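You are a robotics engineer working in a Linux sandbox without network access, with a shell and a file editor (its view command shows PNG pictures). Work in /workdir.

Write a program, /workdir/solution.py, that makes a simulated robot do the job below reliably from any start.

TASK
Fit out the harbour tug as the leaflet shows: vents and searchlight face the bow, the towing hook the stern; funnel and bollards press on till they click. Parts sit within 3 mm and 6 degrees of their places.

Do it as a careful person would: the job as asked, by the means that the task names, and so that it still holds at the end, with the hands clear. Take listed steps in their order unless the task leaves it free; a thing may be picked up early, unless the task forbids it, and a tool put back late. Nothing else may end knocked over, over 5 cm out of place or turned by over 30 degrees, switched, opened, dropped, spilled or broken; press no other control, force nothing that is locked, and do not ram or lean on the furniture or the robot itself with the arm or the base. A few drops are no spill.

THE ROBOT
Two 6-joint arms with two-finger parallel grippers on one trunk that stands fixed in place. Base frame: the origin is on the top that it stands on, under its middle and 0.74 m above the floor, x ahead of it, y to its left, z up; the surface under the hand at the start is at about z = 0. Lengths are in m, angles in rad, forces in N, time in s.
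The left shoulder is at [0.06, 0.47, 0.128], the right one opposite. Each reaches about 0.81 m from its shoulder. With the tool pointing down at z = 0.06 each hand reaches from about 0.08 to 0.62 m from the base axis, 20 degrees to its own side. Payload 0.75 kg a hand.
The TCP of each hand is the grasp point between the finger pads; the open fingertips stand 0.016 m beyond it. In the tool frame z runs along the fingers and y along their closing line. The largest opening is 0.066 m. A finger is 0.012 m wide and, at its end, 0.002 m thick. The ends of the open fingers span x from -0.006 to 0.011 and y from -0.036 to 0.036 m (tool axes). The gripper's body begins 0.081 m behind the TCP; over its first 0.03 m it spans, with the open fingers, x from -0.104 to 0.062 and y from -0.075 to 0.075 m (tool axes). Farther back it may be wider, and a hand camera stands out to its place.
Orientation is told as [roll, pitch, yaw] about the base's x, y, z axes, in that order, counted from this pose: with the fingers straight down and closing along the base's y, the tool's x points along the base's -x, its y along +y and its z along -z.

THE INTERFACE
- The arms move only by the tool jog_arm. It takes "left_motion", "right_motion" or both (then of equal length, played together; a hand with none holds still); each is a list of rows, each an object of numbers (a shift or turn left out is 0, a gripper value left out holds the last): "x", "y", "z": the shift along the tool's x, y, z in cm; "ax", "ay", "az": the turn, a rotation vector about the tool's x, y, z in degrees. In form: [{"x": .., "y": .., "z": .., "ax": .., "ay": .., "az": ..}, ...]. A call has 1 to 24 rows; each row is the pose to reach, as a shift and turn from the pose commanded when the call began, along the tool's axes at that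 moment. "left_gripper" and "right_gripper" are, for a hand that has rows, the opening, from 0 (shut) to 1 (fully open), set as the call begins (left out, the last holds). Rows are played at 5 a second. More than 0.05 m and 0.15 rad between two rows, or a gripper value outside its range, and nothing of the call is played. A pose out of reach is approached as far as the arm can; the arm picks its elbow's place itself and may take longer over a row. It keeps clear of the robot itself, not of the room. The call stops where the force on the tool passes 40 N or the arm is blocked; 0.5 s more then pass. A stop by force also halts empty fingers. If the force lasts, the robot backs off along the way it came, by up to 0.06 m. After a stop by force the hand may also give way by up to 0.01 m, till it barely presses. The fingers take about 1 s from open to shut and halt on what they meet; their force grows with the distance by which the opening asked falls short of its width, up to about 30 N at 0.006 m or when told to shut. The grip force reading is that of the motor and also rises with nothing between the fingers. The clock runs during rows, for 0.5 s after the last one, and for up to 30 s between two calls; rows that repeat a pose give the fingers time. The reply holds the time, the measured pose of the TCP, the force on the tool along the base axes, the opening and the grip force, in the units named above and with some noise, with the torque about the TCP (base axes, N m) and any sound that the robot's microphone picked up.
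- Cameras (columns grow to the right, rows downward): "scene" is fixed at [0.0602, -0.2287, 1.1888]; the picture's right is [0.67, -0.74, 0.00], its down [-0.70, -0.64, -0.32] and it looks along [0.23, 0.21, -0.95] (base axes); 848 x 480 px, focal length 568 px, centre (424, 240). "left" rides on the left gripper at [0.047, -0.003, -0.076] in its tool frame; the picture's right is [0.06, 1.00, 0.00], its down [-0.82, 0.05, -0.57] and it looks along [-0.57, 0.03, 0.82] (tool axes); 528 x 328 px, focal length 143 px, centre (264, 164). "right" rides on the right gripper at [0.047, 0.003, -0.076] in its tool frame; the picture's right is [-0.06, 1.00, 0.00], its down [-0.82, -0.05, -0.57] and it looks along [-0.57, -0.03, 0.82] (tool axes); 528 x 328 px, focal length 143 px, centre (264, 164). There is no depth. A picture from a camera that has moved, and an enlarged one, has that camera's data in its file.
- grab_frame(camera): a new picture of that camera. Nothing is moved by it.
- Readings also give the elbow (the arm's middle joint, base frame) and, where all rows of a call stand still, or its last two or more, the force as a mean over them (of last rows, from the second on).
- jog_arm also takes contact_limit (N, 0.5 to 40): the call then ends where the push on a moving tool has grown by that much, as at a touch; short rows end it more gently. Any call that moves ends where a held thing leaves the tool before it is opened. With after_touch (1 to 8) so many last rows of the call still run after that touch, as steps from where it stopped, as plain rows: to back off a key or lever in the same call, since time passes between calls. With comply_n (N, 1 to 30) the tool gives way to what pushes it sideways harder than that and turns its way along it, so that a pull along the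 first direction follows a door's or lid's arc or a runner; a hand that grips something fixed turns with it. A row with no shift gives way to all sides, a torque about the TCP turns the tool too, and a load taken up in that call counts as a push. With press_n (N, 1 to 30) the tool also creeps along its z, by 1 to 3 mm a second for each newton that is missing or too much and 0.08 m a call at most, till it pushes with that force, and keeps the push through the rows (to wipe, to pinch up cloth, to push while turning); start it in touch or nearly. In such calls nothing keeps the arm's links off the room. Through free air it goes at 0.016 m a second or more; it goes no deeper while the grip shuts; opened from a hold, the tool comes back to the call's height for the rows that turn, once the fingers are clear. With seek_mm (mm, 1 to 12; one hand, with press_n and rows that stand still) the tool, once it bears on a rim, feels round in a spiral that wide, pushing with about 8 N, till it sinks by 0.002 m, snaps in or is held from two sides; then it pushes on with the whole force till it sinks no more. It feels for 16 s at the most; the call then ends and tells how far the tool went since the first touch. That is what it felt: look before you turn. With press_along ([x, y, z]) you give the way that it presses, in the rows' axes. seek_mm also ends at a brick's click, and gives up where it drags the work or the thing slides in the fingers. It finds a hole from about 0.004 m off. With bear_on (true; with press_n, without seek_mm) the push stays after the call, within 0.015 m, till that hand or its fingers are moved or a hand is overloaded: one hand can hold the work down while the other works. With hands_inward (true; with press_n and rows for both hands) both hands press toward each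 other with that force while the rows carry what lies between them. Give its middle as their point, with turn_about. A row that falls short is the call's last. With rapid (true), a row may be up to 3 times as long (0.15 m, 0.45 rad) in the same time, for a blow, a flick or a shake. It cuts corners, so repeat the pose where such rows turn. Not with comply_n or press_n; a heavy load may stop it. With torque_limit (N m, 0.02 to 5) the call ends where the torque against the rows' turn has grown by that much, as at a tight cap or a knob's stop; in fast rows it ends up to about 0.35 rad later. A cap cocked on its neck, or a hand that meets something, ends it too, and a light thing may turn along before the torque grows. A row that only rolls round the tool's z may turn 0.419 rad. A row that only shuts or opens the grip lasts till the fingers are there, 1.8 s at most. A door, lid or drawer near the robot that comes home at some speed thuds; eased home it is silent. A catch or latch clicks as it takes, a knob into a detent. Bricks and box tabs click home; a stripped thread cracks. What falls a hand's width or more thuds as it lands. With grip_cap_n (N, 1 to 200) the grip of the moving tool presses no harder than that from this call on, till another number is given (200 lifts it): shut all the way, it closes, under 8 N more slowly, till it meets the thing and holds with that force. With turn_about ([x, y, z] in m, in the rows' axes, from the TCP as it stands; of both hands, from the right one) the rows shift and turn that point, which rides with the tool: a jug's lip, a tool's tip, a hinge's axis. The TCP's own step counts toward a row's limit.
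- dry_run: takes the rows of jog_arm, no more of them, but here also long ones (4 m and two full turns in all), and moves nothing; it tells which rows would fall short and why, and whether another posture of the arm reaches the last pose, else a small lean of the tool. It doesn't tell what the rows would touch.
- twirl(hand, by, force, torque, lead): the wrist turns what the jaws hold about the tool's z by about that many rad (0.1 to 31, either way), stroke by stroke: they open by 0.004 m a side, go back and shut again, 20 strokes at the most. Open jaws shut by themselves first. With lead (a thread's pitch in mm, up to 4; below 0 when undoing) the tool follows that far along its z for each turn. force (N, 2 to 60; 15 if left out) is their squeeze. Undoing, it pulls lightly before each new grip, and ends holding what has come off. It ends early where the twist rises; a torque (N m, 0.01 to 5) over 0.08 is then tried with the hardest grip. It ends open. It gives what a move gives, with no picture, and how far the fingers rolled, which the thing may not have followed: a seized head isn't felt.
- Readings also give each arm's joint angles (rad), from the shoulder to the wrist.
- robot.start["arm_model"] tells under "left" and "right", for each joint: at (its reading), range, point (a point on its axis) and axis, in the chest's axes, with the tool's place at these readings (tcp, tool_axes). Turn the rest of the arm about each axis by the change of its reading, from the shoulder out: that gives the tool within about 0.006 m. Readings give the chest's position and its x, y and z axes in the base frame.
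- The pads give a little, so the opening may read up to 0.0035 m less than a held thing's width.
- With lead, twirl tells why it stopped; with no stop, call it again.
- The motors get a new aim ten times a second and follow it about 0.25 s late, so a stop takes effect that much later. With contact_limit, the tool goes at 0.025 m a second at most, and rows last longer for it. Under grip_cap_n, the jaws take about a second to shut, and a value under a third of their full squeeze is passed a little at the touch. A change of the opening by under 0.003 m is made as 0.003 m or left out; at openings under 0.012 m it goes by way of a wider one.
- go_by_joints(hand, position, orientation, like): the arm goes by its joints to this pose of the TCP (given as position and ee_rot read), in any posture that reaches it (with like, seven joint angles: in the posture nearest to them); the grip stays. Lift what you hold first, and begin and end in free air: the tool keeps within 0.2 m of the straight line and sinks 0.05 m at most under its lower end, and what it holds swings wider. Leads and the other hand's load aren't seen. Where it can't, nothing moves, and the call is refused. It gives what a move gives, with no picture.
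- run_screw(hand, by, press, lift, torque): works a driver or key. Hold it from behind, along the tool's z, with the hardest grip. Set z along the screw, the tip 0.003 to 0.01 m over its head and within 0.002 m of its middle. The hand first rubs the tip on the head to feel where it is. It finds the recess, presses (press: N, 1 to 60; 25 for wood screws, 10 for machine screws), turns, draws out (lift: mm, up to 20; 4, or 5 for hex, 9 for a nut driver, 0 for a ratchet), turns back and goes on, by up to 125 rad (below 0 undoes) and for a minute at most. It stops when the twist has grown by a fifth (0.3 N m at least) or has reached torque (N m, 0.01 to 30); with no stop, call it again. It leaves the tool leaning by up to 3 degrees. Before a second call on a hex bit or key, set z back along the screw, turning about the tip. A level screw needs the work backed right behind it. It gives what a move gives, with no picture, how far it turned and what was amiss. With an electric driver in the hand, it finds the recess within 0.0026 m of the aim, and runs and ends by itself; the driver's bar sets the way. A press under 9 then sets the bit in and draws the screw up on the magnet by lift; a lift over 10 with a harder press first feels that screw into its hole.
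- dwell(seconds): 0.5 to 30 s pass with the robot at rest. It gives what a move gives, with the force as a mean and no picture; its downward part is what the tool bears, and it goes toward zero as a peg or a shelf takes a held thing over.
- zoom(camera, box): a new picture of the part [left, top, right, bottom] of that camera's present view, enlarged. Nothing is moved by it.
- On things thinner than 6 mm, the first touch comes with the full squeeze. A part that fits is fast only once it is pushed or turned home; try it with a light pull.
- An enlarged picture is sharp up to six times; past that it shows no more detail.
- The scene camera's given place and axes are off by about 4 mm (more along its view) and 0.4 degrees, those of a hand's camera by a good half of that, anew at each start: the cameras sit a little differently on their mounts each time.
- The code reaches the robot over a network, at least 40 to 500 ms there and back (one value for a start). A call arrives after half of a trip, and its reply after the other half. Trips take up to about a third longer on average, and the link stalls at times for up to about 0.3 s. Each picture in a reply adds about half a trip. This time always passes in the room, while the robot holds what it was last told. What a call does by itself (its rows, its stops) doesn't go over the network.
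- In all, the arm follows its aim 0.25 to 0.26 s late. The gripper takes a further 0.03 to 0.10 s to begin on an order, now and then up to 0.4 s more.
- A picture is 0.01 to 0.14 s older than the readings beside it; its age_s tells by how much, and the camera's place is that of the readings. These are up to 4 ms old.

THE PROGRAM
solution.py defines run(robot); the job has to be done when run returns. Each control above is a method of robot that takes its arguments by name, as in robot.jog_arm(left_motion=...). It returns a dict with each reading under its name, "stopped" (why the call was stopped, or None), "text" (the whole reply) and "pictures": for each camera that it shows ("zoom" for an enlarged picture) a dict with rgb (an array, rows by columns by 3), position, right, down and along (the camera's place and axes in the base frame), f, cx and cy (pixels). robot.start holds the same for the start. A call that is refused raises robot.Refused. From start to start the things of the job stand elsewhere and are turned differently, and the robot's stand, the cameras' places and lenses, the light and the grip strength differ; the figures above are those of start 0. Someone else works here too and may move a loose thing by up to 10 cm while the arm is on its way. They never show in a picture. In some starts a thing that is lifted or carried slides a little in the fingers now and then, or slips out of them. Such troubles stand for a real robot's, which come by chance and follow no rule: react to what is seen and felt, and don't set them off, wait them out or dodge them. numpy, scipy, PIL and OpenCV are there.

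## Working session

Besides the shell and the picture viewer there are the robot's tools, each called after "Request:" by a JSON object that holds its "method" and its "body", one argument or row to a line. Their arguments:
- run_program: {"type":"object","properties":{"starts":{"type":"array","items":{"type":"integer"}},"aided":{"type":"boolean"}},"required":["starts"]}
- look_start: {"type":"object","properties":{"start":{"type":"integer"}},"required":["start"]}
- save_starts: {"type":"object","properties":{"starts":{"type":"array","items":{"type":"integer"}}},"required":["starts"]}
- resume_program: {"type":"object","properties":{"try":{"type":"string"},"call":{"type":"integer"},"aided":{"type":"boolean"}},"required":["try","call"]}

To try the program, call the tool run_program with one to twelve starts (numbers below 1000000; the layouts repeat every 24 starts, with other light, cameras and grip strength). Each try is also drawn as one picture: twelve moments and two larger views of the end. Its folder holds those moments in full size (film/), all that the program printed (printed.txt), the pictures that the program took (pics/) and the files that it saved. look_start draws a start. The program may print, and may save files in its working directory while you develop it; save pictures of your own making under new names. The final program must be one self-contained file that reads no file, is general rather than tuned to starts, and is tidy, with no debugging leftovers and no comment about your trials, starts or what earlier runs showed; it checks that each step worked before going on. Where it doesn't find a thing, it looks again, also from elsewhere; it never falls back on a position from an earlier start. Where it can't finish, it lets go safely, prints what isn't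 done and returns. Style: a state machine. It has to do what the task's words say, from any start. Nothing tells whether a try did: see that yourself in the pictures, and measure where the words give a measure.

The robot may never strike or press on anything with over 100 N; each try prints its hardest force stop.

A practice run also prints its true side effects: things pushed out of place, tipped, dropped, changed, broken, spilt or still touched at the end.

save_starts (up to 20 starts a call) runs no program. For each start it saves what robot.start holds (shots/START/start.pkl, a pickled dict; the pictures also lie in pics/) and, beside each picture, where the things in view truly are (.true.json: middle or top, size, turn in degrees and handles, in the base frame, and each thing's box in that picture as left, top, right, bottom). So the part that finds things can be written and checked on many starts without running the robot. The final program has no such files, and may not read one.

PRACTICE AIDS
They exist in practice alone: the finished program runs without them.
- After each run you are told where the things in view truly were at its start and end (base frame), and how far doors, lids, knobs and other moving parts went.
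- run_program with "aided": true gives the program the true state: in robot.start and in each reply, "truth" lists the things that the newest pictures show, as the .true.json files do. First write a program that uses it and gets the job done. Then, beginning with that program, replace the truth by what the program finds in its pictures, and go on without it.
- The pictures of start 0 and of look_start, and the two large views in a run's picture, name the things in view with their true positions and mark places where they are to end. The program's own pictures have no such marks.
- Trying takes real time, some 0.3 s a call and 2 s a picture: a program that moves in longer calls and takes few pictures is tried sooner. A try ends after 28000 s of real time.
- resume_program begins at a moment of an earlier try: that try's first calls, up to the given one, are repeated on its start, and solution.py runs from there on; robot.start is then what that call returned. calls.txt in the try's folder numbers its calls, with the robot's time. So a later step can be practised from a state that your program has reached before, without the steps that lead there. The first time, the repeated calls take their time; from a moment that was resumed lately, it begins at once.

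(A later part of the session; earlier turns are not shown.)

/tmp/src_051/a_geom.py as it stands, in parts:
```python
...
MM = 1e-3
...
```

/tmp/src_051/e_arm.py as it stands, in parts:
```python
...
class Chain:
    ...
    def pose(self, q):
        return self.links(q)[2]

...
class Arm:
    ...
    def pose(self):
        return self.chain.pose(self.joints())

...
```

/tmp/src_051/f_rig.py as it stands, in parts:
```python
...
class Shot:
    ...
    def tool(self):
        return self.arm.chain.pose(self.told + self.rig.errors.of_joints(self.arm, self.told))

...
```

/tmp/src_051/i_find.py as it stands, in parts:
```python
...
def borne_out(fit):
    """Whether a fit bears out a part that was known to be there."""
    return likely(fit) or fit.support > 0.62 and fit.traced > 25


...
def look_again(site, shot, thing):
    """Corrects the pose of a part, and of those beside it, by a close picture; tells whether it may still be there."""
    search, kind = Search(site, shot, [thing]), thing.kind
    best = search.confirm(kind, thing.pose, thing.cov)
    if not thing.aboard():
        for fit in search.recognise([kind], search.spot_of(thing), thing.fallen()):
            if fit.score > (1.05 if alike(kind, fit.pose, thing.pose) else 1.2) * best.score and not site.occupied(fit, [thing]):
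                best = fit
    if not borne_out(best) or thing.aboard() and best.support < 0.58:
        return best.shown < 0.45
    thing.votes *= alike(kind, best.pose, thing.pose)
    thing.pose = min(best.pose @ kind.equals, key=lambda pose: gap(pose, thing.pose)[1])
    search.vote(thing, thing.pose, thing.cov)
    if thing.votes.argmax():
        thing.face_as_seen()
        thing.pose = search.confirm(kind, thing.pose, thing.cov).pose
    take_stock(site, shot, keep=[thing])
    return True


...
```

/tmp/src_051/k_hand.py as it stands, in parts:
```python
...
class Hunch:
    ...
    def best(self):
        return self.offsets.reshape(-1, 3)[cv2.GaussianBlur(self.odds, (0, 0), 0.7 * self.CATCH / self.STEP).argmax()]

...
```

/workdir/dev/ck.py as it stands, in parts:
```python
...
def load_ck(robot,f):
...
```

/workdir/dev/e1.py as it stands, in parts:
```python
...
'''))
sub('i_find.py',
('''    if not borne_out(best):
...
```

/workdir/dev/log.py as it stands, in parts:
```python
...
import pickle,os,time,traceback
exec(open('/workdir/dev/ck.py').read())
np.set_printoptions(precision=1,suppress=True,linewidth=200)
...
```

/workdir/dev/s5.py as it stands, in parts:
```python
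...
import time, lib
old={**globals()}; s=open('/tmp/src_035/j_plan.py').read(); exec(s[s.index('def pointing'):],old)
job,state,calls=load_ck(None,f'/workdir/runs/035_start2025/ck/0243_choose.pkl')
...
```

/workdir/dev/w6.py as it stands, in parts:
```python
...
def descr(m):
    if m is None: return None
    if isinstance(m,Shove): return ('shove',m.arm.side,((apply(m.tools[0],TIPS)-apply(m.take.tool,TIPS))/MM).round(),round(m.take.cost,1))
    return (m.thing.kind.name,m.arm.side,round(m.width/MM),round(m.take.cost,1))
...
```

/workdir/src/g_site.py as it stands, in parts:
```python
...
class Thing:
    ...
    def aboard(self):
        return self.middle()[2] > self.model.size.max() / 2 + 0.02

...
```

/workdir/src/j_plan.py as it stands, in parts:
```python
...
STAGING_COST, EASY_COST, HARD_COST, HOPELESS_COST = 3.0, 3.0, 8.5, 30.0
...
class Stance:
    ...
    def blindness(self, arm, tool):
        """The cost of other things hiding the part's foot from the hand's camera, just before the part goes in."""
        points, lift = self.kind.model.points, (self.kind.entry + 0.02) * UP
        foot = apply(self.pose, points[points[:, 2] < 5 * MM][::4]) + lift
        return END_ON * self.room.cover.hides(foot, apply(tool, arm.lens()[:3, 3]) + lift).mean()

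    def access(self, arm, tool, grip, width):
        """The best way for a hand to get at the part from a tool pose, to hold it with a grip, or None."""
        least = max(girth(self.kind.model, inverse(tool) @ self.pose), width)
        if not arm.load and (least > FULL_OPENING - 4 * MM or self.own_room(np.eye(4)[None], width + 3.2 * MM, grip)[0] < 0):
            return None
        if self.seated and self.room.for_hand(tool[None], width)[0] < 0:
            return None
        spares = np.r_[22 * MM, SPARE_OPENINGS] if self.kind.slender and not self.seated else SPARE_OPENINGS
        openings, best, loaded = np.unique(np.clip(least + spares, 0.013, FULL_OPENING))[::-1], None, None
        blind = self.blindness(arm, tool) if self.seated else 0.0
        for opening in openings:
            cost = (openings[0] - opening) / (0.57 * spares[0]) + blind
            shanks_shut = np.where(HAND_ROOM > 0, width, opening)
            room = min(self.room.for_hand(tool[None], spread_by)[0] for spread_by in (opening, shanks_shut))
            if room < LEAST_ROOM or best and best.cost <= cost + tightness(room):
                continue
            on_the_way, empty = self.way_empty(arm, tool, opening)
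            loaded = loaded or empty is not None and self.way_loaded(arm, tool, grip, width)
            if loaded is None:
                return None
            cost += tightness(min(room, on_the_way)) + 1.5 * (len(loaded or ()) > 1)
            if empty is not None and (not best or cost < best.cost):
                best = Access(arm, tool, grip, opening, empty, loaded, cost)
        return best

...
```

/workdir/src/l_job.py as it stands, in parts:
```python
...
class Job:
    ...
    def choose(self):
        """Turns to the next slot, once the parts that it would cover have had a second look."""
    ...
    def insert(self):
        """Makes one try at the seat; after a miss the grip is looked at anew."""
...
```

View /workdir/t1.png

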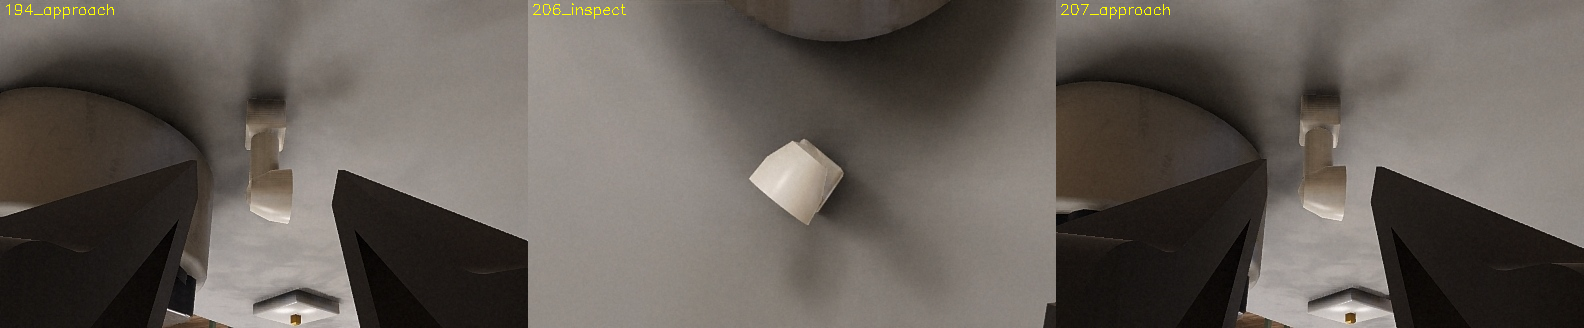

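```bash
cd /workdir && cat > /tmp/e.py <<'E'
import sys; sys.path.insert(0,'/workdir/dev'); from ed import *
sub('i_find.py',('''    if not borne_out(best) or thing.aboard() and best.support < 0.58:
        return best.shown < 0.45
''','''    outlined = best.support > 0.5 and max(best.score, best.traced) > 20
    if not (borne_out(best) and best.support > 0.58 if thing.aboard() else outlined):
        return best.shown < 0.45
'''))
E
python3 /tmp/e.py; dev/mk.sh dev/log.py dev/rE.py; grep -H "grasp False" runs/0[345]*/log.txt | cut -c1-120; grep -n -B14 -A22 "grasp False towing" runs/051_start3030/log.txt | grep -v "hull surprise" | cut -c1-170
```

```text
runs/030_start1017/log.txt: 309.7 EVENT    grasp False bollard w 0.9 of 12.0
runs/030_start1017/log.txt: 348.5 EVENT    grasp False bollard w 0.0 of 22.0
runs/031_start1021/log.txt: 316.3 EVENT    grasp False lifeboat w 0.0 of 25.3
runs/031_start1029/log.txt: 340.0 EVENT    grasp False engine casing w 0.0 of 58.0
runs/034_start1062/log.txt: 805.5 EVENT    grasp False towing post w 19.0 of 14.0
runs/035_start2022/log.txt: 668.3 EVENT    grasp False towing post w 18.6 of 14.0
runs/035_start2025/log.txt: 393.0 EVENT    grasp False bollard w 4.8 of 22.0
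runs/048_start3037/log.txt: 260.7 EVENT    grasp False bollard w 0.0 of 22.0
runs/048_start3061/log.txt: 344.6 EVENT    grasp False bollard w 0.0 of 22.0
runs/048_start3061/log.txt: 367.4 EVENT    grasp False bollard w 0.0 of 22.0
runs/050_start3081/log.txt: 217.3 EVENT    grasp False radio receiver w 0.0 of 22.0
runs/050_start3081/log.txt: 328.2 EVENT    grasp False bollard w 0.0 of 12.0
runs/051_start3006/log.txt: 721.4 EVENT    grasp False towing post w 18.7 of 14.0
runs/051_start3021/log.txt: 306.8 EVENT    grasp False engine casing w 0.0 of 58.0
runs/051_start3030/log.txt: 699.8 EVENT    grasp False towing post w 18.5 of 14.0
runs/051_start3036/log.txt: 289.9 EVENT    grasp False ballast weight w 0.0 of 26.0
621- 681.5       move [ 0.5 -1.  -0.   0.   0.   0. ] push 2 [8.6, -9.9, 1.4]
622- 684.3       move [ 0.2 -0.4 -0.1  0.1  0.1 -0.1]  
623- 684.3 verify @504
625- 684.3    ground [ 0.1 -0.2 -0.1 -0.  -0.   0. ]
626- 684.3    #175 seated True lifeboat sup0.94 n301 tint0.91 sh1.00 s268 [-0.4  0.3  0.1 -0.1 -0.1 -0.2] v [-1004.]
627- 684.3 choose @506
628- 684.3 plan_move @506
629- 684.3 approach @506 towing post right w14 [30d o30 c1.8 sk0|30d o30 c2.2] stage [ 237. -125.   15.]
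630- 691.6    #176 confirm towing post sup0.74 n130 tint0.67 sh1.00 s71 [ 0.1  0.4  0.2  0.1 -0.1 -1.2]
631- 691.6 pick @509
632- 692.8       move [-0.4 -1.  -0.9  0.1 -0.  -0. ]  
633- 693.8       move [ 0.   0.6  1.4  0.1 -0.   0.1]  
634- 694.8       move [ 0.9  1.2  0.8  0.5 -0.1  0.2]  
635: 699.8 EVENT    grasp False towing post w 18.5 of 14.0
636- 703.0       move [ 0.   1.4  0.2  0.1 -0.   0.2]  
637- 703.0 look_about @516
638- 703.0 EVENT look_about towing post
639- 703.0    #178 found towing post [ 235. -123.   14.] up1.0 sh1.00 True
640- 703.0 search_deck @518
641- 703.0 inspect @518
642- 703.0 choose @518
643- 703.0 plan_move @518
644- 703.0 approach @518 towing post left w14 [25d o11 c8.7 sk24|8d o14 c0.1] seat [ 235. -123.   15.]
645- 713.9    #179 confirm towing post sup0.69 n136 tint0.62 sh1.00 s67 [-0.1  0.9  0.2 -0.1 -0.2  1.3]
646- 713.9 pick @521
647- 715.1       move [-1.2 -0.7 -0.8 -0.1  0.1 -0.1]  
648- 716.1       move [ 1.3 -0.  -0.3 -0.1 -0.   0.4]  
649- 716.9       move [-0.4  0.2 -1.1  0.1  0.  -0. ]  
650- 720.7    grasp True towing post w 12.8 of 14.0
651- 722.0       move [-0.2  1.1  2.6 -0.3  0.   0. ]  
652- 722.0 carry @527
653- 728.8 align @529
654- 728.8    #180 grip sup0.89 n119 tint0.47 sh1.00 s47 [ 0.1  0.   3.9  1.5  6.7 -0.2] w 12.8
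655- 728.8 carry @530
656- 729.8 align @531
657- 729.8    #181 grip sup0.91 n119 tint0.50 sh1.00 s49 [-0.   0.1  0.   0.1  0.1  0. ] w 12.8
```

```bash
cd /workdir && cat > /tmp/e.py <<'E'
import sys; sys.path.insert(0,'/workdir/dev'); from ed import *
sub('j_plan.py',('''        blind = self.blindness(arm, tool) if self.seated else 0.0
''','''        risk = (self.blindness(arm, tool) if self.seated else 0.0) + EASY_COST * (least > width + 9 * MM and not arm.load)
'''),('(0.57 * spares[0]) + blind','(0.57 * spares[0]) + risk'))
E
python3 /tmp/e.py; dev/mk.sh dev/log.py dev/rE.py; cat > dev/x6.py <<'E'
from w6 import *
for f in ('051_start3030/ck/0506_choose',):
    job=load_ck(None,f'/workdir/runs/{f}.pkl')[0]
    for s in job.site.slots: s.setbacks=0
    for k in range(4):
        t0=time.time(); s=job.choose(); s2=s(); m=job.move
        print(f[-12:],'moves',job.thing.moves,s2.__name__,descr(m),round(m.take.opening*1000),round(np.degrees(np.arccos(-m.take.tool[2,2]))),'up',round(m.target.pose[2,2],1),np.round(m.target.pose[:3,3]*1000),m.target.seated,round(m.leave.cost,1),round(np.degrees(np.arccos(-m.leave.tool[2,2]))),round(time.time()-t0,1))
        if m.target.seated: break
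        m.thing.pose=m.target.pose; m.thing.moves+=1; job.misses=0
E
python3 dev/x6.py; grep -h "approach @" runs/0[45]*/log.txt | grep -E " o(2[3-9]|[3-6][0-9]) " | sed -E 's/^ *[0-9.]+ approach @[0-9]+ //; s/\] (seat|stage).*/] \1/' | awk '{k=$1" "$2; c[k]++; e[k]=$0} END{for(k in c) print c[k], e[k]}'
```

```text
/0506_choose moves 0 approach ('towing post', 'left', 14, np.float64(7.7)) 25 28 up 1.0 [319. 118.  78.] True 0.4 15 0.8
2 drive motor left w21 [25d o27 c10.8 sk37|7d o14 c0.1] seat
10 cowl vent left w9 [22d o25 c0.5 sk0|23d o17 c1.5] seat
2 towing post right w14 [30d o30 c1.8 sk0|30d o30 c2.2] stage
```

```bash
cd /workdir && cat > /tmp/e.py <<'E'
import sys; sys.path.insert(0,'/workdir/dev'); from ed import *
sub('j_plan.py',('''        risk = (self.blindness(arm, tool) if self.seated else 0.0) + EASY_COST * (least > width + 9 * MM and not arm.load)
''','''        blind = self.blindness(arm, tool) if self.seated else 0.0
'''),('(0.57 * spares[0]) + risk','(0.57 * spares[0]) + blind'))
E
python3 /tmp/e.py; rm -f dev/STOP; dev/mk.sh dev/log.py dev/rE.py; rm -rf /tmp/src_052; cp -r src /tmp/src_052; diff -r /tmp/src_051 src | grep -c '^[<>]'; cat dev/rE.py | head -60; df -h /workdir | tail -1
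```

```text
25
def run(robot):
    job=begin(robot); state=getattr(job,G['first']); n=0
    try:
        while state and n<700 and not os.path.exists('/workdir/dev/STOP'):
            n+=1
            try: state=step(job,state)
            except Trouble as t: event('TROUBLE',G['state'],job.thing.kind.name if job.thing else '',t); state=job.recover
    except Exception: log(traceback.format_exc()); print(traceback.format_exc()[-300:])
    finish(job)
/dev/vda        252G   22G   61G  27% /
```

Request:
{"method": "run_program", "body": {
  "starts": [3181,3205,2024,2021,3070,3030,3217,3218,3219,3220,3223,3226]
}}

```text
start 3181: the program ran to its end; ended at 1406 s after 1028 calls; force stops 0; side effects: none; picture: runs/052_start3181/film.png
truly, at the start (base frame, m): ballast weight middle [0.036, -0.264, 0.011], turned 150.0 degrees; drive motor middle [0.228, 0.075, 0.014], turned 138.0 degrees; battery pack middle [0.49, -0.204, 0.013], turned -177.0 degrees; radio receiver middle [0.273, -0.529, 0.011], turned 19.0 degrees; engine casing middle [0.125, 0.115, 0.023], turned 74.0 degrees; cowl vent middle [0.32, 0.263, 0.021], turned -172.0 degrees; cowl vent middle [0.171, -0.15, 0.021], turned 101.0 degrees; deckhouse middle [0.426, -0.503, 0.025], turned 112.0 degrees; wheelhouse middle [0.049, -0.166, 0.02], turned 93.0 degrees; wheelhouse roof middle [0.522, -0.285, 0.01], turned -169.0 degrees; tug searchlight middle [0.191, -0.215, 0.013], turned 15.0 degrees; mast middle [0.534, -0.407, 0.065], turned -162.0 degrees; anchor winch middle [0.178, -0.387, 0.015], turned -17.0 degrees; towing post middle [0.518, 0.095, 0.014], turned -146.0 degrees; lifeboat middle [0.478, 0.041, 0.013], turned -5.0 degrees; funnel middle [0.288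, 0.008, 0.016], turned -101.0 degrees
truly, at the end (base frame, m): radio receiver middle [0.37, -0.214, 0.075], turned 90.0 degrees; engine casing middle [0.371, -0.092, 0.087], turned -90.0 degrees; cowl vent middle [0.352, -0.068, 0.121], turned -90.0 degrees; cowl vent middle [0.388, -0.069, 0.121], turned -90.0 degrees; deckhouse middle [0.37, -0.193, 0.089], turned -90.0 degrees; wheelhouse middle [0.37, -0.209, 0.126], turned -90.0 degrees; wheelhouse roof middle [0.37, -0.208, 0.15], turned -90.0 degrees; tug searchlight middle [0.37, -0.209, 0.164], turned -90.0 degrees; mast middle [0.37, -0.26, 0.143], turned -90.0 degrees; anchor winch middle [0.37, -0.305, 0.093], turned -90.0 degrees; towing post middle [0.37, -0.026, 0.092], turned -91.0 degrees; lifeboat middle [0.37, 0.025, 0.091], turned 90.0 degrees; funnel middle [0.371, -0.112, 0.131], turned -79.0 degrees; deck bollard middle [0.333, 0.015, 0.089], turned 153.0 degrees; deck bollard middle [0.33, -0.272, 0.089], turned -25.0 degrees; deck bollard middle [0.407, 0.015, 0.089], turned 178.0 degrees
The tug is fitted out.
fitted 20 time 1406.3 real 1750 cpu 236

start 3205: the program ran to its end; ended at 1582 s after 953 calls; force stops 0; side effects: none; picture: runs/052_start3205/film.png
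truly, at the start (base frame, m): ballast weight middle [0.036, -0.264, 0.011], turned 150.0 degrees; drive motor middle [0.228, 0.075, 0.014], turned 138.0 degrees; battery pack middle [0.49, -0.204, 0.013], turned -177.0 degrees; radio receiver middle [0.273, -0.529, 0.011], turned 19.0 degrees; engine casing middle [0.125, 0.115, 0.023], turned 74.0 degrees; cowl vent middle [0.32, 0.263, 0.021], turned -172.0 degrees; cowl vent middle [0.171, -0.15, 0.021], turned 101.0 degrees; deckhouse middle [0.426, -0.503, 0.025], turned 112.0 degrees; wheelhouse middle [0.049, -0.166, 0.02], turned 93.0 degrees; wheelhouse roof middle [0.522, -0.285, 0.01], turned -169.0 degrees; tug searchlight middle [0.191, -0.215, 0.013], turned 15.0 degrees; mast middle [0.534, -0.407, 0.065], turned -162.0 degrees; anchor winch middle [0.178, -0.387, 0.015], turned -17.0 degrees; towing post middle [0.518, 0.095, 0.014], turned -146.0 degrees; lifeboat middle [0.478, 0.041, 0.013], turned -5.0 degrees; funnel middle [0.288, 0.008, 0.016], turned -101.0 degrees
truly, at the end (base frame, m): drive motor middle [0.37, -0.07, 0.078], turned 90.0 degrees; engine casing middle [0.37, -0.092, 0.087], turned -90.0 degrees; cowl vent middle [0.352, -0.069, 0.121], turned -91.0 degrees; cowl vent middle [0.388, -0.069, 0.121], turned -90.0 degrees; deckhouse middle [0.37, -0.192, 0.089], turned -90.0 degrees; wheelhouse middle [0.37, -0.209, 0.126], turned -90.0 degrees; wheelhouse roof middle [0.37, -0.208, 0.15], turned -90.0 degrees; tug searchlight middle [0.369, -0.209, 0.164], turned -90.0 degrees; mast middle [0.37, -0.26, 0.143], turned -90.0 degrees; anchor winch middle [0.37, -0.305, 0.093], turned -90.0 degrees; towing post middle [0.37, -0.026, 0.092], turned -90.0 degrees; lifeboat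 middle [0.37, 0.025, 0.091], turned -90.0 degrees; funnel middle [0.37, -0.112, 0.131], turned -80.0 degrees; deck bollard middle [0.33, -0.272, 0.089], turned -3.0 degrees; deck bollard middle [0.407, 0.015, 0.089], turned -149.0 degrees; deck bollard middle [0.333, 0.015, 0.089], turned -26.0 degrees
The tug is fitted out.
fitted 20 time 1581.9 real 1795 cpu 144

start 2024: the program ran to its end; ended at 3008 s after 1934 calls; force stops 0; side effects: none; picture: runs/052_start2024/film.png
truly, at the start (base frame, m): ballast weight middle [0.078, -0.078, 0.011], turned -67.0 degrees; drive motor middle [0.517, 0.038, 0.014], turned 159.0 degrees; battery pack middle [0.26, -0.082, 0.013], turned -123.0 degrees; radio receiver middle [0.239, -0.001, 0.011], turned -52.0 degrees; engine casing middle [0.395, 0.362, 0.023], turned -102.0 degrees; cowl vent middle [0.224, 0.292, 0.021], turned -137.0 degrees; cowl vent middle [0.477, 0.158, 0.021], turned 157.0 degrees; deckhouse middle [0.49, -0.063, 0.025], turned 17.0 degrees; wheelhouse middle [0.414, -0.364, 0.02], turned 37.0 degrees; wheelhouse roof middle [0.32, -0.336, 0.01], turned 136.0 degrees; tug searchlight middle [0.21, -0.194, 0.013], turned -75.0 degrees; mast middle [0.454, -0.223, 0.065], turned 89.0 degrees; anchor winch middle [0.145, -0.266, 0.015], turned -90.0 degrees; towing post middle [0.145, 0.146, 0.014], turned 61.0 degrees; lifeboat middle [0.481, 0.299, 0.013], turned -106.0 degrees; funnel middle [0.254, 0.166, 0.016], turned 2.0 degrees
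truly, at the end (base frame, m): engine casing middle [0.37, 0.058, 0.087], turned -90.0 degrees; cowl vent middle [0.388, 0.082, 0.121], turned -90.0 degrees; cowl vent middle [0.352, 0.081, 0.121], turned -90.0 degrees; deckhouse middle [0.37, -0.043, 0.089], turned -90.0 degrees; wheelhouse middle [0.37, -0.058, 0.126], turned 90.0 degrees; wheelhouse roof middle [0.37, -0.058, 0.15], turned -90.0 degrees; tug searchlight middle [0.371, -0.058, 0.164], turned -90.0 degrees; mast middle [0.37, -0.11, 0.143], turned -90.0 degrees; anchor winch middle [0.37, -0.155, 0.093], turned 90.0 degrees; towing post middle [0.37, 0.124, 0.092], turned -90.0 degrees; lifeboat middle [0.37, 0.175, 0.091], turned -90.0 degrees; funnel middle [0.37, 0.038, 0.131], turned -158.0 degrees; deck bollard middle [0.41, -0.122, 0.089], turned -169.0 degrees; deck bollard middle [0.407, 0.165, 0.089], turned -123.0 degrees; deck bollard middle [0.33, -0.122, 0.089], turned -5.0 degrees; deck bollard middle [0.333, 0.165, 0.089], turned 175.0 degrees
The tug is fitted out.
fitted 20 time 3007.8 real 2898 cpu 251

start 2021: the program ran to its end; ended at 1134 s after 837 calls; force stops 0; side effects: none; picture: runs/052_start2021/film.png
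truly, at the start (base frame, m): ballast weight middle [0.157, -0.073, 0.011], turned -103.0 degrees; drive motor middle [0.35, 0.221, 0.014], turned 114.0 degrees; battery pack middle [0.208, 0.014, 0.013], turned -19.0 degrees; radio receiver middle [0.223, -0.073, 0.011], turned 62.0 degrees; engine casing middle [0.445, 0.07, 0.023], turned -19.0 degrees; cowl vent middle [0.293, 0.262, 0.021], turned -63.0 degrees; cowl vent middle [0.046, 0.12, 0.021], turned -10.0 degrees; deckhouse middle [0.078, -0.279, 0.025], turned 69.0 degrees; wheelhouse middle [0.303, -0.481, 0.02], turned 23.0 degrees; wheelhouse roof middle [0.434, -0.249, 0.01], turned 34.0 degrees; tug searchlight middle [0.091, -0.047, 0.013], turned 166.0 degrees; mast middle [0.268, -0.317, 0.065], turned -152.0 degrees; anchor winch middle [0.241, -0.254, 0.015], turned -22.0 degrees; towing post middle [0.221, -0.125, 0.014], turned -34.0 degrees; lifeboat middle [0.088, 0.187, 0.013], turned -151.0 degrees; funnel middle [0.193, 0.171, 0.016], turned 10.0 degrees
truly, at the end (base frame, m): ballast weight middle [0.32, -0.013, 0.075], turned -90.0 degrees; drive motor middle [0.32, 0.029, 0.078], turned 90.0 degrees; battery pack middle [0.32, -0.072, 0.077], turned -90.0 degrees; radio receiver middle [0.32, -0.114, 0.075], turned -90.0 degrees; engine casing middle [0.32, 0.008, 0.087], turned -90.0 degrees; cowl vent middle [0.338, 0.031, 0.121], turned -90.0 degrees; cowl vent middle [0.302, 0.031, 0.121], turned -90.0 degrees; deckhouse middle [0.319, -0.093, 0.089], turned -90.0 degrees; wheelhouse middle [0.32, -0.108, 0.126], turned 90.0 degrees; wheelhouse roof middle [0.319, -0.108, 0.15], turned 91.0 degrees; tug searchlight middle [0.32, -0.109, 0.164], turned -89.0 degrees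; mast middle [0.32, -0.16, 0.143], turned 90.0 degrees; anchor winch middle [0.32, -0.205, 0.093], turned -90.0 degrees; towing post middle [0.32, 0.074, 0.092], turned -90.0 degrees; lifeboat middle [0.32, 0.125, 0.091], turned 90.0 degrees; funnel middle [0.32, -0.012, 0.131], turned -155.0 degrees
The tug is fitted out.
fitted 20 time 1133.9 real 1392 cpu 92

start 3070: the program ran to its end; ended at 1375 s after 828 calls; force stops 0; side effects: none; picture: runs/052_start3070/film.png
truly, at the start (base frame, m): ballast weight middle [0.342, 0.27, 0.011], turned 122.0 degrees; drive motor middle [0.273, -0.01, 0.014], turned 177.0 degrees; battery pack middle [0.091, -0.245, 0.013], turned 52.0 degrees; radio receiver middle [0.205, -0.154, 0.011], turned 60.0 degrees; engine casing middle [0.349, 0.41, 0.023], turned 98.0 degrees; cowl vent middle [0.282, 0.287, 0.021], turned 173.0 degrees; cowl vent middle [0.293, 0.107, 0.021], turned -68.0 degrees; deckhouse middle [0.594, -0.337, 0.025], turned 15.0 degrees; wheelhouse middle [0.189, -0.094, 0.02], turned 83.0 degrees; wheelhouse roof middle [0.353, -0.314, 0.01], turned 84.0 degrees; tug searchlight middle [0.05, -0.303, 0.013], turned -167.0 degrees; mast middle [0.467, -0.171, 0.065], turned -13.0 degrees; anchor winch middle [0.332, -0.245, 0.015], turned -122.0 degrees; towing post middle [0.204, 0.154, 0.014], turned -82.0 degrees; lifeboat middle [0.472, 0.3, 0.013], turned 79.0 degrees; funnel middle [0.475, 0.155, 0.016], turned 67.0 degrees
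truly, at the end (base frame, m): ballast weight middle [0.37, 0.038, 0.075], turned -90.0 degrees; drive motor middle [0.37, 0.08, 0.078], turned -90.0 degrees; battery pack middle [0.37, -0.021, 0.077], turned -90.0 degrees; radio receiver middle [0.37, -0.064, 0.075], turned -90.0 degrees; engine casing middle [0.37, 0.058, 0.087], turned -90.0 degrees; cowl vent middle [0.388, 0.081, 0.121], turned -90.0 degrees; cowl vent middle [0.352, 0.081, 0.121], turned -89.0 degrees; deckhouse middle [0.37, -0.043, 0.089], turned -90.0 degrees; wheelhouse middle [0.37, -0.059, 0.126], turned -90.0 degrees; wheelhouse roof middle [0.371, -0.059, 0.15], turned 90.0 degrees; tug searchlight middle [0.371, -0.06, 0.164], turned -91.0 degrees; mast middle [0.37, -0.11, 0.143], turned 90.0 degrees; anchor winch middle [0.37, -0.155, 0.093], turned -90.0 degrees; towing post middle [0.37, 0.124, 0.092], turned -90.0 degrees; lifeboat middle [0.37, 0.175, 0.091], turned -90.0 degrees; funnel middle [0.37, 0.038, 0.131], turned -126.0 degrees
The tug is fitted out.
fitted 20 time 1374.5 real 1628 cpu 164

start 3030: the program ran to its end; ended at 1106 s after 830 calls; force stops 0; side effects: none; picture: runs/052_start3030/film.png
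truly, at the start (base frame, m): ballast weight middle [0.128, 0.272, 0.011], turned 76.0 degrees; drive motor middle [0.168, -0.005, 0.014], turned 3.0 degrees; battery pack middle [0.443, -0.191, 0.013], turned 131.0 degrees; radio receiver middle [0.249, 0.21, 0.011], turned -141.0 degrees; engine casing middle [0.259, 0.353, 0.023], turned -167.0 degrees; cowl vent middle [0.429, 0.235, 0.021], turned -15.0 degrees; cowl vent middle [0.082, -0.01, 0.021], turned -39.0 degrees; deckhouse middle [0.47, -0.329, 0.025], turned -35.0 degrees; wheelhouse middle [0.436, -0.081, 0.02], turned -172.0 degrees; wheelhouse roof middle [-0.022, -0.203, 0.01], turned -76.0 degrees; tug searchlight middle [0.19, 0.045, 0.013], turned 6.0 degrees; mast middle [0.249, -0.269, 0.065], turned 14.0 degrees; anchor winch middle [0.13, -0.242, 0.015], turned -169.0 degrees; towing post middle [0.238, -0.124, 0.014], turned 102.0 degrees; lifeboat middle [0.179, 0.16, 0.013], turned 139.0 degrees; funnel middle [0.431, 0.125, 0.016], turned 2.0 degrees
truly, at the end (base frame, m): ballast weight middle [0.32, 0.038, 0.075], turned 90.0 degrees; drive motor middle [0.32, 0.079, 0.078], turned 90.0 degrees; radio receiver middle [0.32, -0.064, 0.075], turned 90.0 degrees; engine casing middle [0.32, 0.059, 0.087], turned -90.0 degrees; cowl vent middle [0.338, 0.082, 0.121], turned -89.0 degrees; cowl vent middle [0.302, 0.082, 0.121], turned -90.0 degrees; deckhouse middle [0.32, -0.043, 0.089], turned -90.0 degrees; wheelhouse middle [0.32, -0.058, 0.126], turned 90.0 degrees; wheelhouse roof middle [0.32, -0.058, 0.15], turned 90.0 degrees; tug searchlight middle [0.32, -0.058, 0.164], turned -90.0 degrees; mast middle [0.32, -0.11, 0.143], turned -90.0 degrees; anchor winch middle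 [0.32, -0.155, 0.093], turned -90.0 degrees; towing post middle [0.32, 0.124, 0.092], turned -90.0 degrees; lifeboat middle [0.32, 0.175, 0.091], turned -90.0 degrees; funnel middle [0.32, 0.039, 0.131], turned -150.0 degrees; deck bollard middle [0.357, 0.165, 0.089], turned 168.0 degrees
The tug is fitted out.
fitted 20 time 1106.4 real 1349 cpu 89

start 3217: the program ran to its end; ended at 1342 s after 908 calls; force stops 0; side effects: none; picture: runs/052_start3217/film.png
truly, at the start (base frame, m): ballast weight middle [0.21, 0.341, 0.011], turned 164.0 degrees; drive motor middle [0.057, 0.148, 0.014], turned 134.0 degrees; battery pack middle [0.483, 0.123, 0.013], turned 29.0 degrees; radio receiver middle [0.287, 0.1, 0.011], turned -126.0 degrees; engine casing middle [0.414, 0.354, 0.023], turned 121.0 degrees; cowl vent middle [0.264, 0.341, 0.021], turned -173.0 degrees; cowl vent middle [0.1, 0.348, 0.021], turned 92.0 degrees; deckhouse middle [0.345, -0.264, 0.025], turned -85.0 degrees; wheelhouse middle [0.208, -0.11, 0.02], turned -124.0 degrees; wheelhouse roof middle [0.179, -0.309, 0.01], turned 26.0 degrees; tug searchlight middle [0.22, -0.022, 0.013], turned 93.0 degrees; mast middle [0.552, -0.3, 0.065], turned 1.0 degrees; anchor winch middle [0.429, -0.186, 0.015], turned 47.0 degrees; towing post middle [0.496, -0.016, 0.014], turned -146.0 degrees; lifeboat middle [0.228, 0.248, 0.013], turned 137.0 degrees; funnel middle [0.489, 0.043, 0.016], turned 155.0 degrees
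truly, at the end (base frame, m): drive motor middle [0.37, 0.13, 0.078], turned -90.0 degrees; battery pack middle [0.37, 0.029, 0.077], turned 90.0 degrees; engine casing middle [0.369, 0.109, 0.087], turned -90.0 degrees; cowl vent middle [0.387, 0.132, 0.121], turned -90.0 degrees; cowl vent middle [0.351, 0.132, 0.121], turned -88.0 degrees; deckhouse middle [0.37, 0.007, 0.089], turned -90.0 degrees; wheelhouse middle [0.37, -0.009, 0.126], turned 90.0 degrees; wheelhouse roof middle [0.37, -0.009, 0.15], turned -90.0 degrees; tug searchlight middle [0.37, -0.01, 0.164], turned -90.0 degrees; mast middle [0.37, -0.06, 0.143], turned -90.0 degrees; anchor winch middle [0.37, -0.105, 0.093], turned 90.0 degrees; towing post middle [0.37, 0.174, 0.092], turned -89.0 degrees; lifeboat middle [0.37, 0.225, 0.091], turned 90.0 degrees; funnel middle [0.369, 0.089, 0.131], turned -146.0 degrees; deck bollard middle [0.41, -0.072, 0.089], turned -174.0 degrees; deck bollard middle [0.333, 0.215, 0.089], turned 54.0 degrees
The tug is fitted out.
fitted 20 time 1342.2 real 1602 cpu 118

start 3218: the program ran to its end; ended at 939 s after 780 calls; force stops 0; side effects: none; picture: runs/052_start3218/film.png
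truly, at the start (base frame, m): ballast weight middle [0.125, -0.012, 0.011], turned 100.0 degrees; drive motor middle [0.274, 0.407, 0.014], turned 7.0 degrees; battery pack middle [0.496, -0.105, 0.013], turned 117.0 degrees; radio receiver middle [0.167, -0.349, 0.011], turned 153.0 degrees; engine casing middle [0.463, 0.346, 0.023], turned -39.0 degrees; cowl vent middle [0.491, 0.14, 0.021], turned -39.0 degrees; cowl vent middle [0.495, 0.21, 0.021], turned 157.0 degrees; deckhouse middle [0.493, 0.005, 0.025], turned -13.0 degrees; wheelhouse middle [0.259, -0.357, 0.02], turned -151.0 degrees; wheelhouse roof middle [0.211, -0.203, 0.01], turned 91.0 degrees; tug searchlight middle [0.203, -0.097, 0.013], turned 109.0 degrees; mast middle [0.448, -0.222, 0.065], turned -137.0 degrees; anchor winch middle [0.094, -0.159, 0.015], turned -4.0 degrees; towing post middle [0.154, 0.321, 0.014], turned 54.0 degrees; lifeboat middle [0.2, -0.045, 0.013], turned -150.0 degrees; funnel middle [0.252, 0.264, 0.016], turned 148.0 degrees
truly, at the end (base frame, m): radio receiver middle [0.37, -0.014, 0.075], turned 90.0 degrees; engine casing middle [0.369, 0.109, 0.087], turned -90.0 degrees; cowl vent middle [0.352, 0.132, 0.121], turned -90.0 degrees; cowl vent middle [0.387, 0.132, 0.121], turned -90.0 degrees; deckhouse middle [0.37, 0.007, 0.089], turned -90.0 degrees; wheelhouse middle [0.37, -0.009, 0.126], turned 90.0 degrees; wheelhouse roof middle [0.371, -0.009, 0.15], turned 90.0 degrees; tug searchlight middle [0.37, -0.01, 0.164], turned -90.0 degrees; mast middle [0.37, -0.06, 0.143], turned 91.0 degrees; anchor winch middle [0.37, -0.105, 0.093], turned 90.0 degrees; towing post middle [0.37, 0.174, 0.092], turned -89.0 degrees; lifeboat middle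 [0.37, 0.225, 0.091], turned 90.0 degrees; funnel middle [0.369, 0.089, 0.131], turned -135.0 degrees; deck bollard middle [0.333, 0.215, 0.089], turned 27.0 degrees; deck bollard middle [0.33, -0.072, 0.089], turned -38.0 degrees; deck bollard middle [0.407, 0.215, 0.089], turned -165.0 degrees
The tug is fitted out.
fitted 20 time 939.2 real 1236 cpu 99

start 3219: the program ran to its end; ended at 1524 s after 847 calls; force stops 0; side effects: none; picture: runs/052_start3219/film.png
truly, at the start (base frame, m): ballast weight middle [0.126, -0.041, 0.011], turned 2.0 degrees; drive motor middle [0.334, 0.391, 0.014], turned -112.0 degrees; battery pack middle [0.254, -0.283, 0.013], turned -47.0 degrees; radio receiver middle [0.207, 0.166, 0.011], turned -1.0 degrees; engine casing middle [0.133, 0.069, 0.023], turned 71.0 degrees; cowl vent middle [0.271, 0.173, 0.021], turned 54.0 degrees; cowl vent middle [0.39, 0.397, 0.021], turned -38.0 degrees; deckhouse middle [0.567, -0.317, 0.025], turned 107.0 degrees; wheelhouse middle [0.124, -0.124, 0.02], turned 12.0 degrees; wheelhouse roof middle [0.254, -0.036, 0.01], turned 88.0 degrees; tug searchlight middle [0.491, -0.192, 0.013], turned -92.0 degrees; mast middle [0.365, -0.206, 0.065], turned -151.0 degrees; anchor winch middle [0.504, -0.14, 0.015], turned 140.0 degrees; towing post middle [0.27, 0.126, 0.014], turned -21.0 degrees; lifeboat middle [0.09, 0.341, 0.013], turned 33.0 degrees; funnel middle [0.477, 0.124, 0.016], turned 153.0 degrees
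truly, at the end (base frame, m): ballast weight middle [0.37, 0.088, 0.075], turned 90.0 degrees; radio receiver middle [0.37, -0.014, 0.075], turned -90.0 degrees; engine casing middle [0.371, 0.108, 0.087], turned -90.0 degrees; cowl vent middle [0.353, 0.131, 0.121], turned -90.0 degrees; cowl vent middle [0.388, 0.131, 0.121], turned -90.0 degrees; deckhouse middle [0.37, 0.007, 0.089], turned -90.0 degrees; wheelhouse middle [0.37, -0.009, 0.126], turned 90.0 degrees; wheelhouse roof middle [0.37, -0.008, 0.15], turned 90.0 degrees; tug searchlight middle [0.37, -0.009, 0.164], turned -90.0 degrees; mast middle [0.37, -0.06, 0.143], turned 90.0 degrees; anchor winch middle [0.37, -0.105, 0.093], turned 90.0 degrees; towing post middle [0.37, 0.174, 0.092], turned -89.0 degrees; lifeboat middle [0.37, 0.225, 0.091], turned 90.0 degrees; funnel middle [0.371, 0.088, 0.131], turned -174.0 degrees; deck bollard middle [0.407, 0.215, 0.089], turned -149.0 degrees; deck bollard middle [0.333, 0.215, 0.089], turned 151.0 degrees
The tug is fitted out.
fitted 20 time 1524.1 real 1708 cpu 121

start 3220: the program ran to its end; ended at 1132 s after 872 calls; force stops 0; side effects: none; picture: runs/052_start3220/film.png
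truly, at the start (base frame, m): ballast weight middle [0.394, 0.202, 0.011], turned 71.0 degrees; drive motor middle [0.277, 0.121, 0.014], turned -36.0 degrees; battery pack middle [0.467, -0.208, 0.013], turned 88.0 degrees; radio receiver middle [0.094, -0.175, 0.011], turned -145.0 degrees; engine casing middle [0.073, 0.104, 0.023], turned 171.0 degrees; cowl vent middle [0.469, 0.05, 0.021], turned 103.0 degrees; cowl vent middle [0.445, 0.191, 0.021], turned 67.0 degrees; deckhouse middle [0.121, -0.029, 0.025], turned -27.0 degrees; wheelhouse middle [0.435, -0.307, 0.02], turned -98.0 degrees; wheelhouse roof middle [0.582, -0.312, 0.01], turned 170.0 degrees; tug searchlight middle [0.421, -0.412, 0.013], turned -96.0 degrees; mast middle [0.336, -0.325, 0.065], turned 173.0 degrees; anchor winch middle [0.235, -0.12, 0.015], turned -180.0 degrees; towing post middle [0.193, 0.183, 0.014], turned 68.0 degrees; lifeboat middle [0.272, 0.333, 0.013], turned 82.0 degrees; funnel middle [0.467, 0.263, 0.016], turned 43.0 degrees
truly, at the end (base frame, m): ballast weight middle [0.37, -0.012, 0.075], turned 90.0 degrees; drive motor middle [0.37, 0.03, 0.078], turned 90.0 degrees; radio receiver middle [0.37, -0.114, 0.075], turned -90.0 degrees; engine casing middle [0.369, 0.009, 0.087], turned -90.0 degrees; cowl vent middle [0.387, 0.032, 0.121], turned -90.0 degrees; cowl vent middle [0.352, 0.032, 0.121], turned -90.0 degrees; deckhouse middle [0.37, -0.092, 0.089], turned -90.0 degrees; wheelhouse middle [0.37, -0.108, 0.126], turned -90.0 degrees; wheelhouse roof middle [0.371, -0.108, 0.15], turned -90.0 degrees; tug searchlight middle [0.371, -0.108, 0.164], turned -90.0 degrees; mast middle [0.37, -0.16, 0.143], turned -89.0 degrees; anchor winch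 middle [0.37, -0.205, 0.093], turned 90.0 degrees; towing post middle [0.37, 0.074, 0.092], turned -90.0 degrees; lifeboat middle [0.37, 0.125, 0.091], turned -90.0 degrees; funnel middle [0.369, -0.011, 0.131], turned -157.0 degrees; deck bollard middle [0.407, 0.115, 0.089], turned -170.0 degrees
The tug is fitted out.
fitted 20 time 1132.3 real 1407 cpu 104

start 3223: the program ran to its end; ended at 1133 s after 814 calls; force stops 0; side effects: none; picture: runs/052_start3223/film.png
truly, at the start (base frame, m): ballast weight middle [0.14, 0.234, 0.011], turned -35.0 degrees; drive motor middle [0.337, 0.423, 0.014], turned 7.0 degrees; battery pack middle [0.12, -0.15, 0.013], turned -154.0 degrees; radio receiver middle [0.088, -0.243, 0.011], turned 82.0 degrees; engine casing middle [0.286, 0.304, 0.023], turned 73.0 degrees; cowl vent middle [0.026, 0.187, 0.021], turned -28.0 degrees; cowl vent middle [0.155, 0.334, 0.021], turned -108.0 degrees; deckhouse middle [0.3, -0.248, 0.025], turned 72.0 degrees; wheelhouse middle [0.164, 0.004, 0.02], turned -56.0 degrees; wheelhouse roof middle [0.412, -0.036, 0.01], turned 115.0 degrees; tug searchlight middle [0.399, -0.243, 0.013], turned 29.0 degrees; mast middle [0.358, 0.039, 0.065], turned 44.0 degrees; anchor winch middle [0.169, -0.225, 0.015], turned 126.0 degrees; towing post middle [0.166, 0.069, 0.014], turned -125.0 degrees; lifeboat middle [0.401, 0.187, 0.013], turned 93.0 degrees; funnel middle [0.214, 0.445, 0.016], turned 0.0 degrees
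truly, at the end (base frame, m): ballast weight middle [0.27, 0.088, 0.075], turned 90.0 degrees; battery pack middle [0.27, 0.028, 0.077], turned -90.0 degrees; engine casing middle [0.27, 0.108, 0.087], turned -90.0 degrees; cowl vent middle [0.289, 0.132, 0.121], turned -89.0 degrees; cowl vent middle [0.253, 0.131, 0.121], turned -91.0 degrees; deckhouse middle [0.271, 0.008, 0.089], turned -90.0 degrees; wheelhouse middle [0.271, -0.008, 0.126], turned -90.0 degrees; wheelhouse roof middle [0.271, -0.008, 0.15], turned 90.0 degrees; tug searchlight middle [0.272, -0.009, 0.164], turned -90.0 degrees; mast middle [0.27, -0.06, 0.143], turned -90.0 degrees; anchor winch middle [0.27, -0.105, 0.093], turned -90.0 degrees; towing post middle [0.27, 0.174, 0.092], turned -90.0 degrees; lifeboat middle [0.27, 0.225, 0.091], turned 90.0 degrees; funnel middle [0.27, 0.088, 0.131], turned -172.0 degrees; deck bollard middle [0.31, -0.072, 0.089], turned -143.0 degrees; deck bollard middle [0.233, 0.215, 0.089], turned -14.0 degrees
The tug is fitted out.
fitted 20 time 1133.3 real 1375 cpu 106

start 3226: the program ran to its end; ended at 1412 s after 815 calls; force stops 0; side effects: none; picture: runs/052_start3226/film.png
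truly, at the start (base frame, m): ballast weight middle [0.122, 0.011, 0.011], turned 130.0 degrees; drive motor middle [0.206, 0.201, 0.014], turned -110.0 degrees; battery pack middle [0.093, -0.172, 0.013], turned 50.0 degrees; radio receiver middle [0.16, -0.061, 0.011], turned -42.0 degrees; engine casing middle [0.313, 0.321, 0.023], turned -89.0 degrees; cowl vent middle [0.105, 0.18, 0.021], turned -71.0 degrees; cowl vent middle [0.213, 0.265, 0.021], turned 139.0 degrees; deckhouse middle [0.214, -0.239, 0.025], turned -124.0 degrees; wheelhouse middle [0.421, -0.064, 0.02], turned 150.0 degrees; wheelhouse roof middle [0.536, -0.248, 0.01], turned 172.0 degrees; tug searchlight middle [0.168, -0.118, 0.013], turned 102.0 degrees; mast middle [0.42, 0.024, 0.065], turned -14.0 degrees; anchor winch middle [0.026, -0.119, 0.015], turned -161.0 degrees; towing post middle [0.377, 0.132, 0.014], turned -53.0 degrees; lifeboat middle [-0.007, 0.177, 0.013], turned -156.0 degrees; funnel middle [0.367, 0.056, 0.016], turned -90.0 degrees
truly, at the end (base frame, m): battery pack middle [0.27, -0.022, 0.077], turned 90.0 degrees; engine casing middle [0.27, 0.058, 0.087], turned -90.0 degrees; cowl vent middle [0.288, 0.081, 0.121], turned -90.0 degrees; cowl vent middle [0.252, 0.081, 0.121], turned -90.0 degrees; deckhouse middle [0.27, -0.042, 0.089], turned -90.0 degrees; wheelhouse middle [0.27, -0.059, 0.126], turned -90.0 degrees; wheelhouse roof middle [0.269, -0.058, 0.15], turned 90.0 degrees; tug searchlight middle [0.269, -0.058, 0.164], turned -90.0 degrees; mast middle [0.27, -0.11, 0.143], turned -90.0 degrees; anchor winch middle [0.27, -0.155, 0.093], turned -90.0 degrees; towing post middle [0.27, 0.124, 0.092], turned -90.0 degrees; lifeboat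 middle [0.27, 0.175, 0.091], turned -90.0 degrees; funnel middle [0.27, 0.038, 0.131], turned -119.0 degrees; deck bollard middle [0.31, -0.122, 0.089], turned -147.0 degrees; deck bollard middle [0.307, 0.165, 0.089], turned 177.0 degrees; deck bollard middle [0.233, 0.165, 0.089], turned -148.0 degrees
The tug is fitted out.
fitted 20 time 1411.3 real 1586 cpu 109
```

```bash
cd /workdir && for r in runs/052_*; do echo "== $r"; cut -c1-150 $r/events.txt | head -40; done; grep -E "approach @|shove @" runs/052_start2024/log.txt | cut -c1-130
```

```text
== runs/052_start2021

== runs/052_start2024
668s look_about bollard
930s look_about bollard
1067s look_about bollard
1364s shove bollard
1402s look_about bollard
1772s look_about bollard
== runs/052_start3030
689s    grasp False towing post w 19.1 of 14.0
692s look_about towing post
772s TROUBLE pick cowl vent the arm fell short
== runs/052_start3070
1123s    #237 seated False funnel sup0.84 n341 tint0.33 sh1.00 s197 [ 2.7  0.2 -0.3 -0.   0.3 -1. ] v []
1142s look_about wheelhouse
== runs/052_start3181
270s shove bollard
319s look_about bollard
356s    grasp False bollard w 0.0 of 12.0
358s TROUBLE pick bollard the arm was stopped
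388s    grasp False bollard w 0.0 of 12.0
392s look_about bollard
1230s TROUBLE carry wheelhouse stopped in row 1 (right hand): the held thing left the tool; the commanded pose is now the measured one
1231s find_dropped wheelhouse
1237s look_about wheelhouse
== runs/052_start3205

== runs/052_start3217

== runs/052_start3218
166s    grasp False ballast weight w 0.0 of 26.0
170s look_about ballast weight
== runs/052_start3219

== runs/052_start3220

== runs/052_start3223

== runs/052_start3226
220s    #70 seated False drive motor sup0.82 n469 tint0.48 sh1.00 s152 [  2.1   0.2   1.5  -0.4 -10.5  -0. ] v [-386.]
 170.3 approach @96 drive motor left w21 [7d o14 c2.3 sk0|7d o14 c0.1] seat [511.  42.  14.]
 213.8 approach @121 ballast weight left w26 [0d o14 c0.0 sk0|0d o14 c0.0] seat [ 74. -75.  11.]
 250.9 approach @143 battery pack right w19 [15d o9 c1.2 sk0|15d o14 c0.3] seat [256. -80.  13.]
 288.3 approach @165 radio receiver right w22 [0d o14 c0.3 sk0|0d o14 c0.0] seat [234.   2.  13.]
 347.3 approach @200 engine casing left w58 [0d o8 c0.0 sk0|0d o8 c0.0] seat [387. 364.  23.]
 392.9 approach @224 deckhouse right w58 [11d o8 c3.3 side sk8|8d o8 c0.6] seat [484. -60.  26.]
 451.2 approach @258 bollard right w12 [45d o14 c2.5 sk0|45d o10 c3.0] seat [191.   9.   9.]
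 461.5 approach @261 bollard right w12 [45d o14 c2.6 sk0|45d o10 c3.0] seat [191.   8.   9.]
 535.6 approach @308 bollard right w12 [38d o15 c2.2 sk0|53d o15 c2.3] stage [163. -91.   7.]
 568.1 approach @324 bollard right w12 [0d o14 c0.0 sk0|0d o14 c0.1] seat [ 170. -100.   11.]
 625.6 approach @357 bollard right w12 [38d o6 c3.3 sk0|53d o15 c2.3] stage [ 121. -208.    7.]
 656.4 approach @373 bollard left w12 [0d o14 c0.0 sk0|0d o14 c0.0] seat [170. -80.  11.]
 916.0 approach @550 bollard right w12 [0d o14 c0.0 sk0|0d o14 c0.0] stage [ 227. -116.    7.]
1051.6 approach @653 bollard right w12 [0d o14 c0.0 sk0|0d o14 c0.0] stage [ 227. -114.    8.]
1364.2 shove @864
1758.7 approach @1129 bollard right w12 [0d o14 c0.1 sk0|0d o14 c0.0] stage [ 228. -114.    8.]
2277.8 approach @1495 bollard left w12 [15d o14 c0.7 sk0|15d o14 c0.4] seat [ 227. -115.   11.]
2344.9 approach @1533 bollard left w12 [17d o19 c5.3 sk14|8d o14 c0.2] stage [460.  38.   7.]
2392.4 approach @1555 bollard left w12 [53d o15 c3.4 sk0|38d o10 c2.7] seat [190.  40.   7.]
2452.9 approach @1591 anchor winch right w28 [0d o14 c0.0 sk0|0d o14 c0.0] seat [ 143. -267.   15.]
2493.6 approach @1614 lifeboat left w25 [0d o14 c0.0 sk0|0d o14 c0.0] seat [476. 301.  13.]
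2529.0 approach @1635 towing post left w14 [0d o14 c0.0 sk0|0d o14 c0.0] seat [143. 150.  17.]
2571.7 approach @1659 cowl vent left w13 [0d o22 c0.0 sk0|0d o14 c0.7] seat [218. 294.  22.]
2607.5 approach @1684 cowl vent left w13 [15d o14 c1.9 sk0|15d o14 c1.8] seat [473. 160.  21.]
2656.6 approach @1712 funnel left w32 [7d o14 c0.1 sk0|8d o14 c0.1] stage [251. 167.  17.]
2685.9 approach @1728 funnel left w32 [45d o14 c1.7 sk0|45d o14 c1.7] seat [190. 160.  16.]
2751.2 approach @1767 wheelhouse right w44 [0d o14 c0.0 sk0|0d o14 c0.0] seat [ 410. -364.   20.]
2797.6 approach @1797 wheelhouse roof right w50 [1d o14 c0.8 sk0|0d o14 c0.0] seat [ 317. -336.   10.]
2839.8 approach @1824 searchlight right w15 [8d o14 c0.1 sk0|7d o14 c0.1] seat [ 207. -193.   13.]
2900.6 approach @1869 mast right w7 [0d o22 c0.0 sk0|0d o14 c0.0] seat [ 450. -222.   66.]
```

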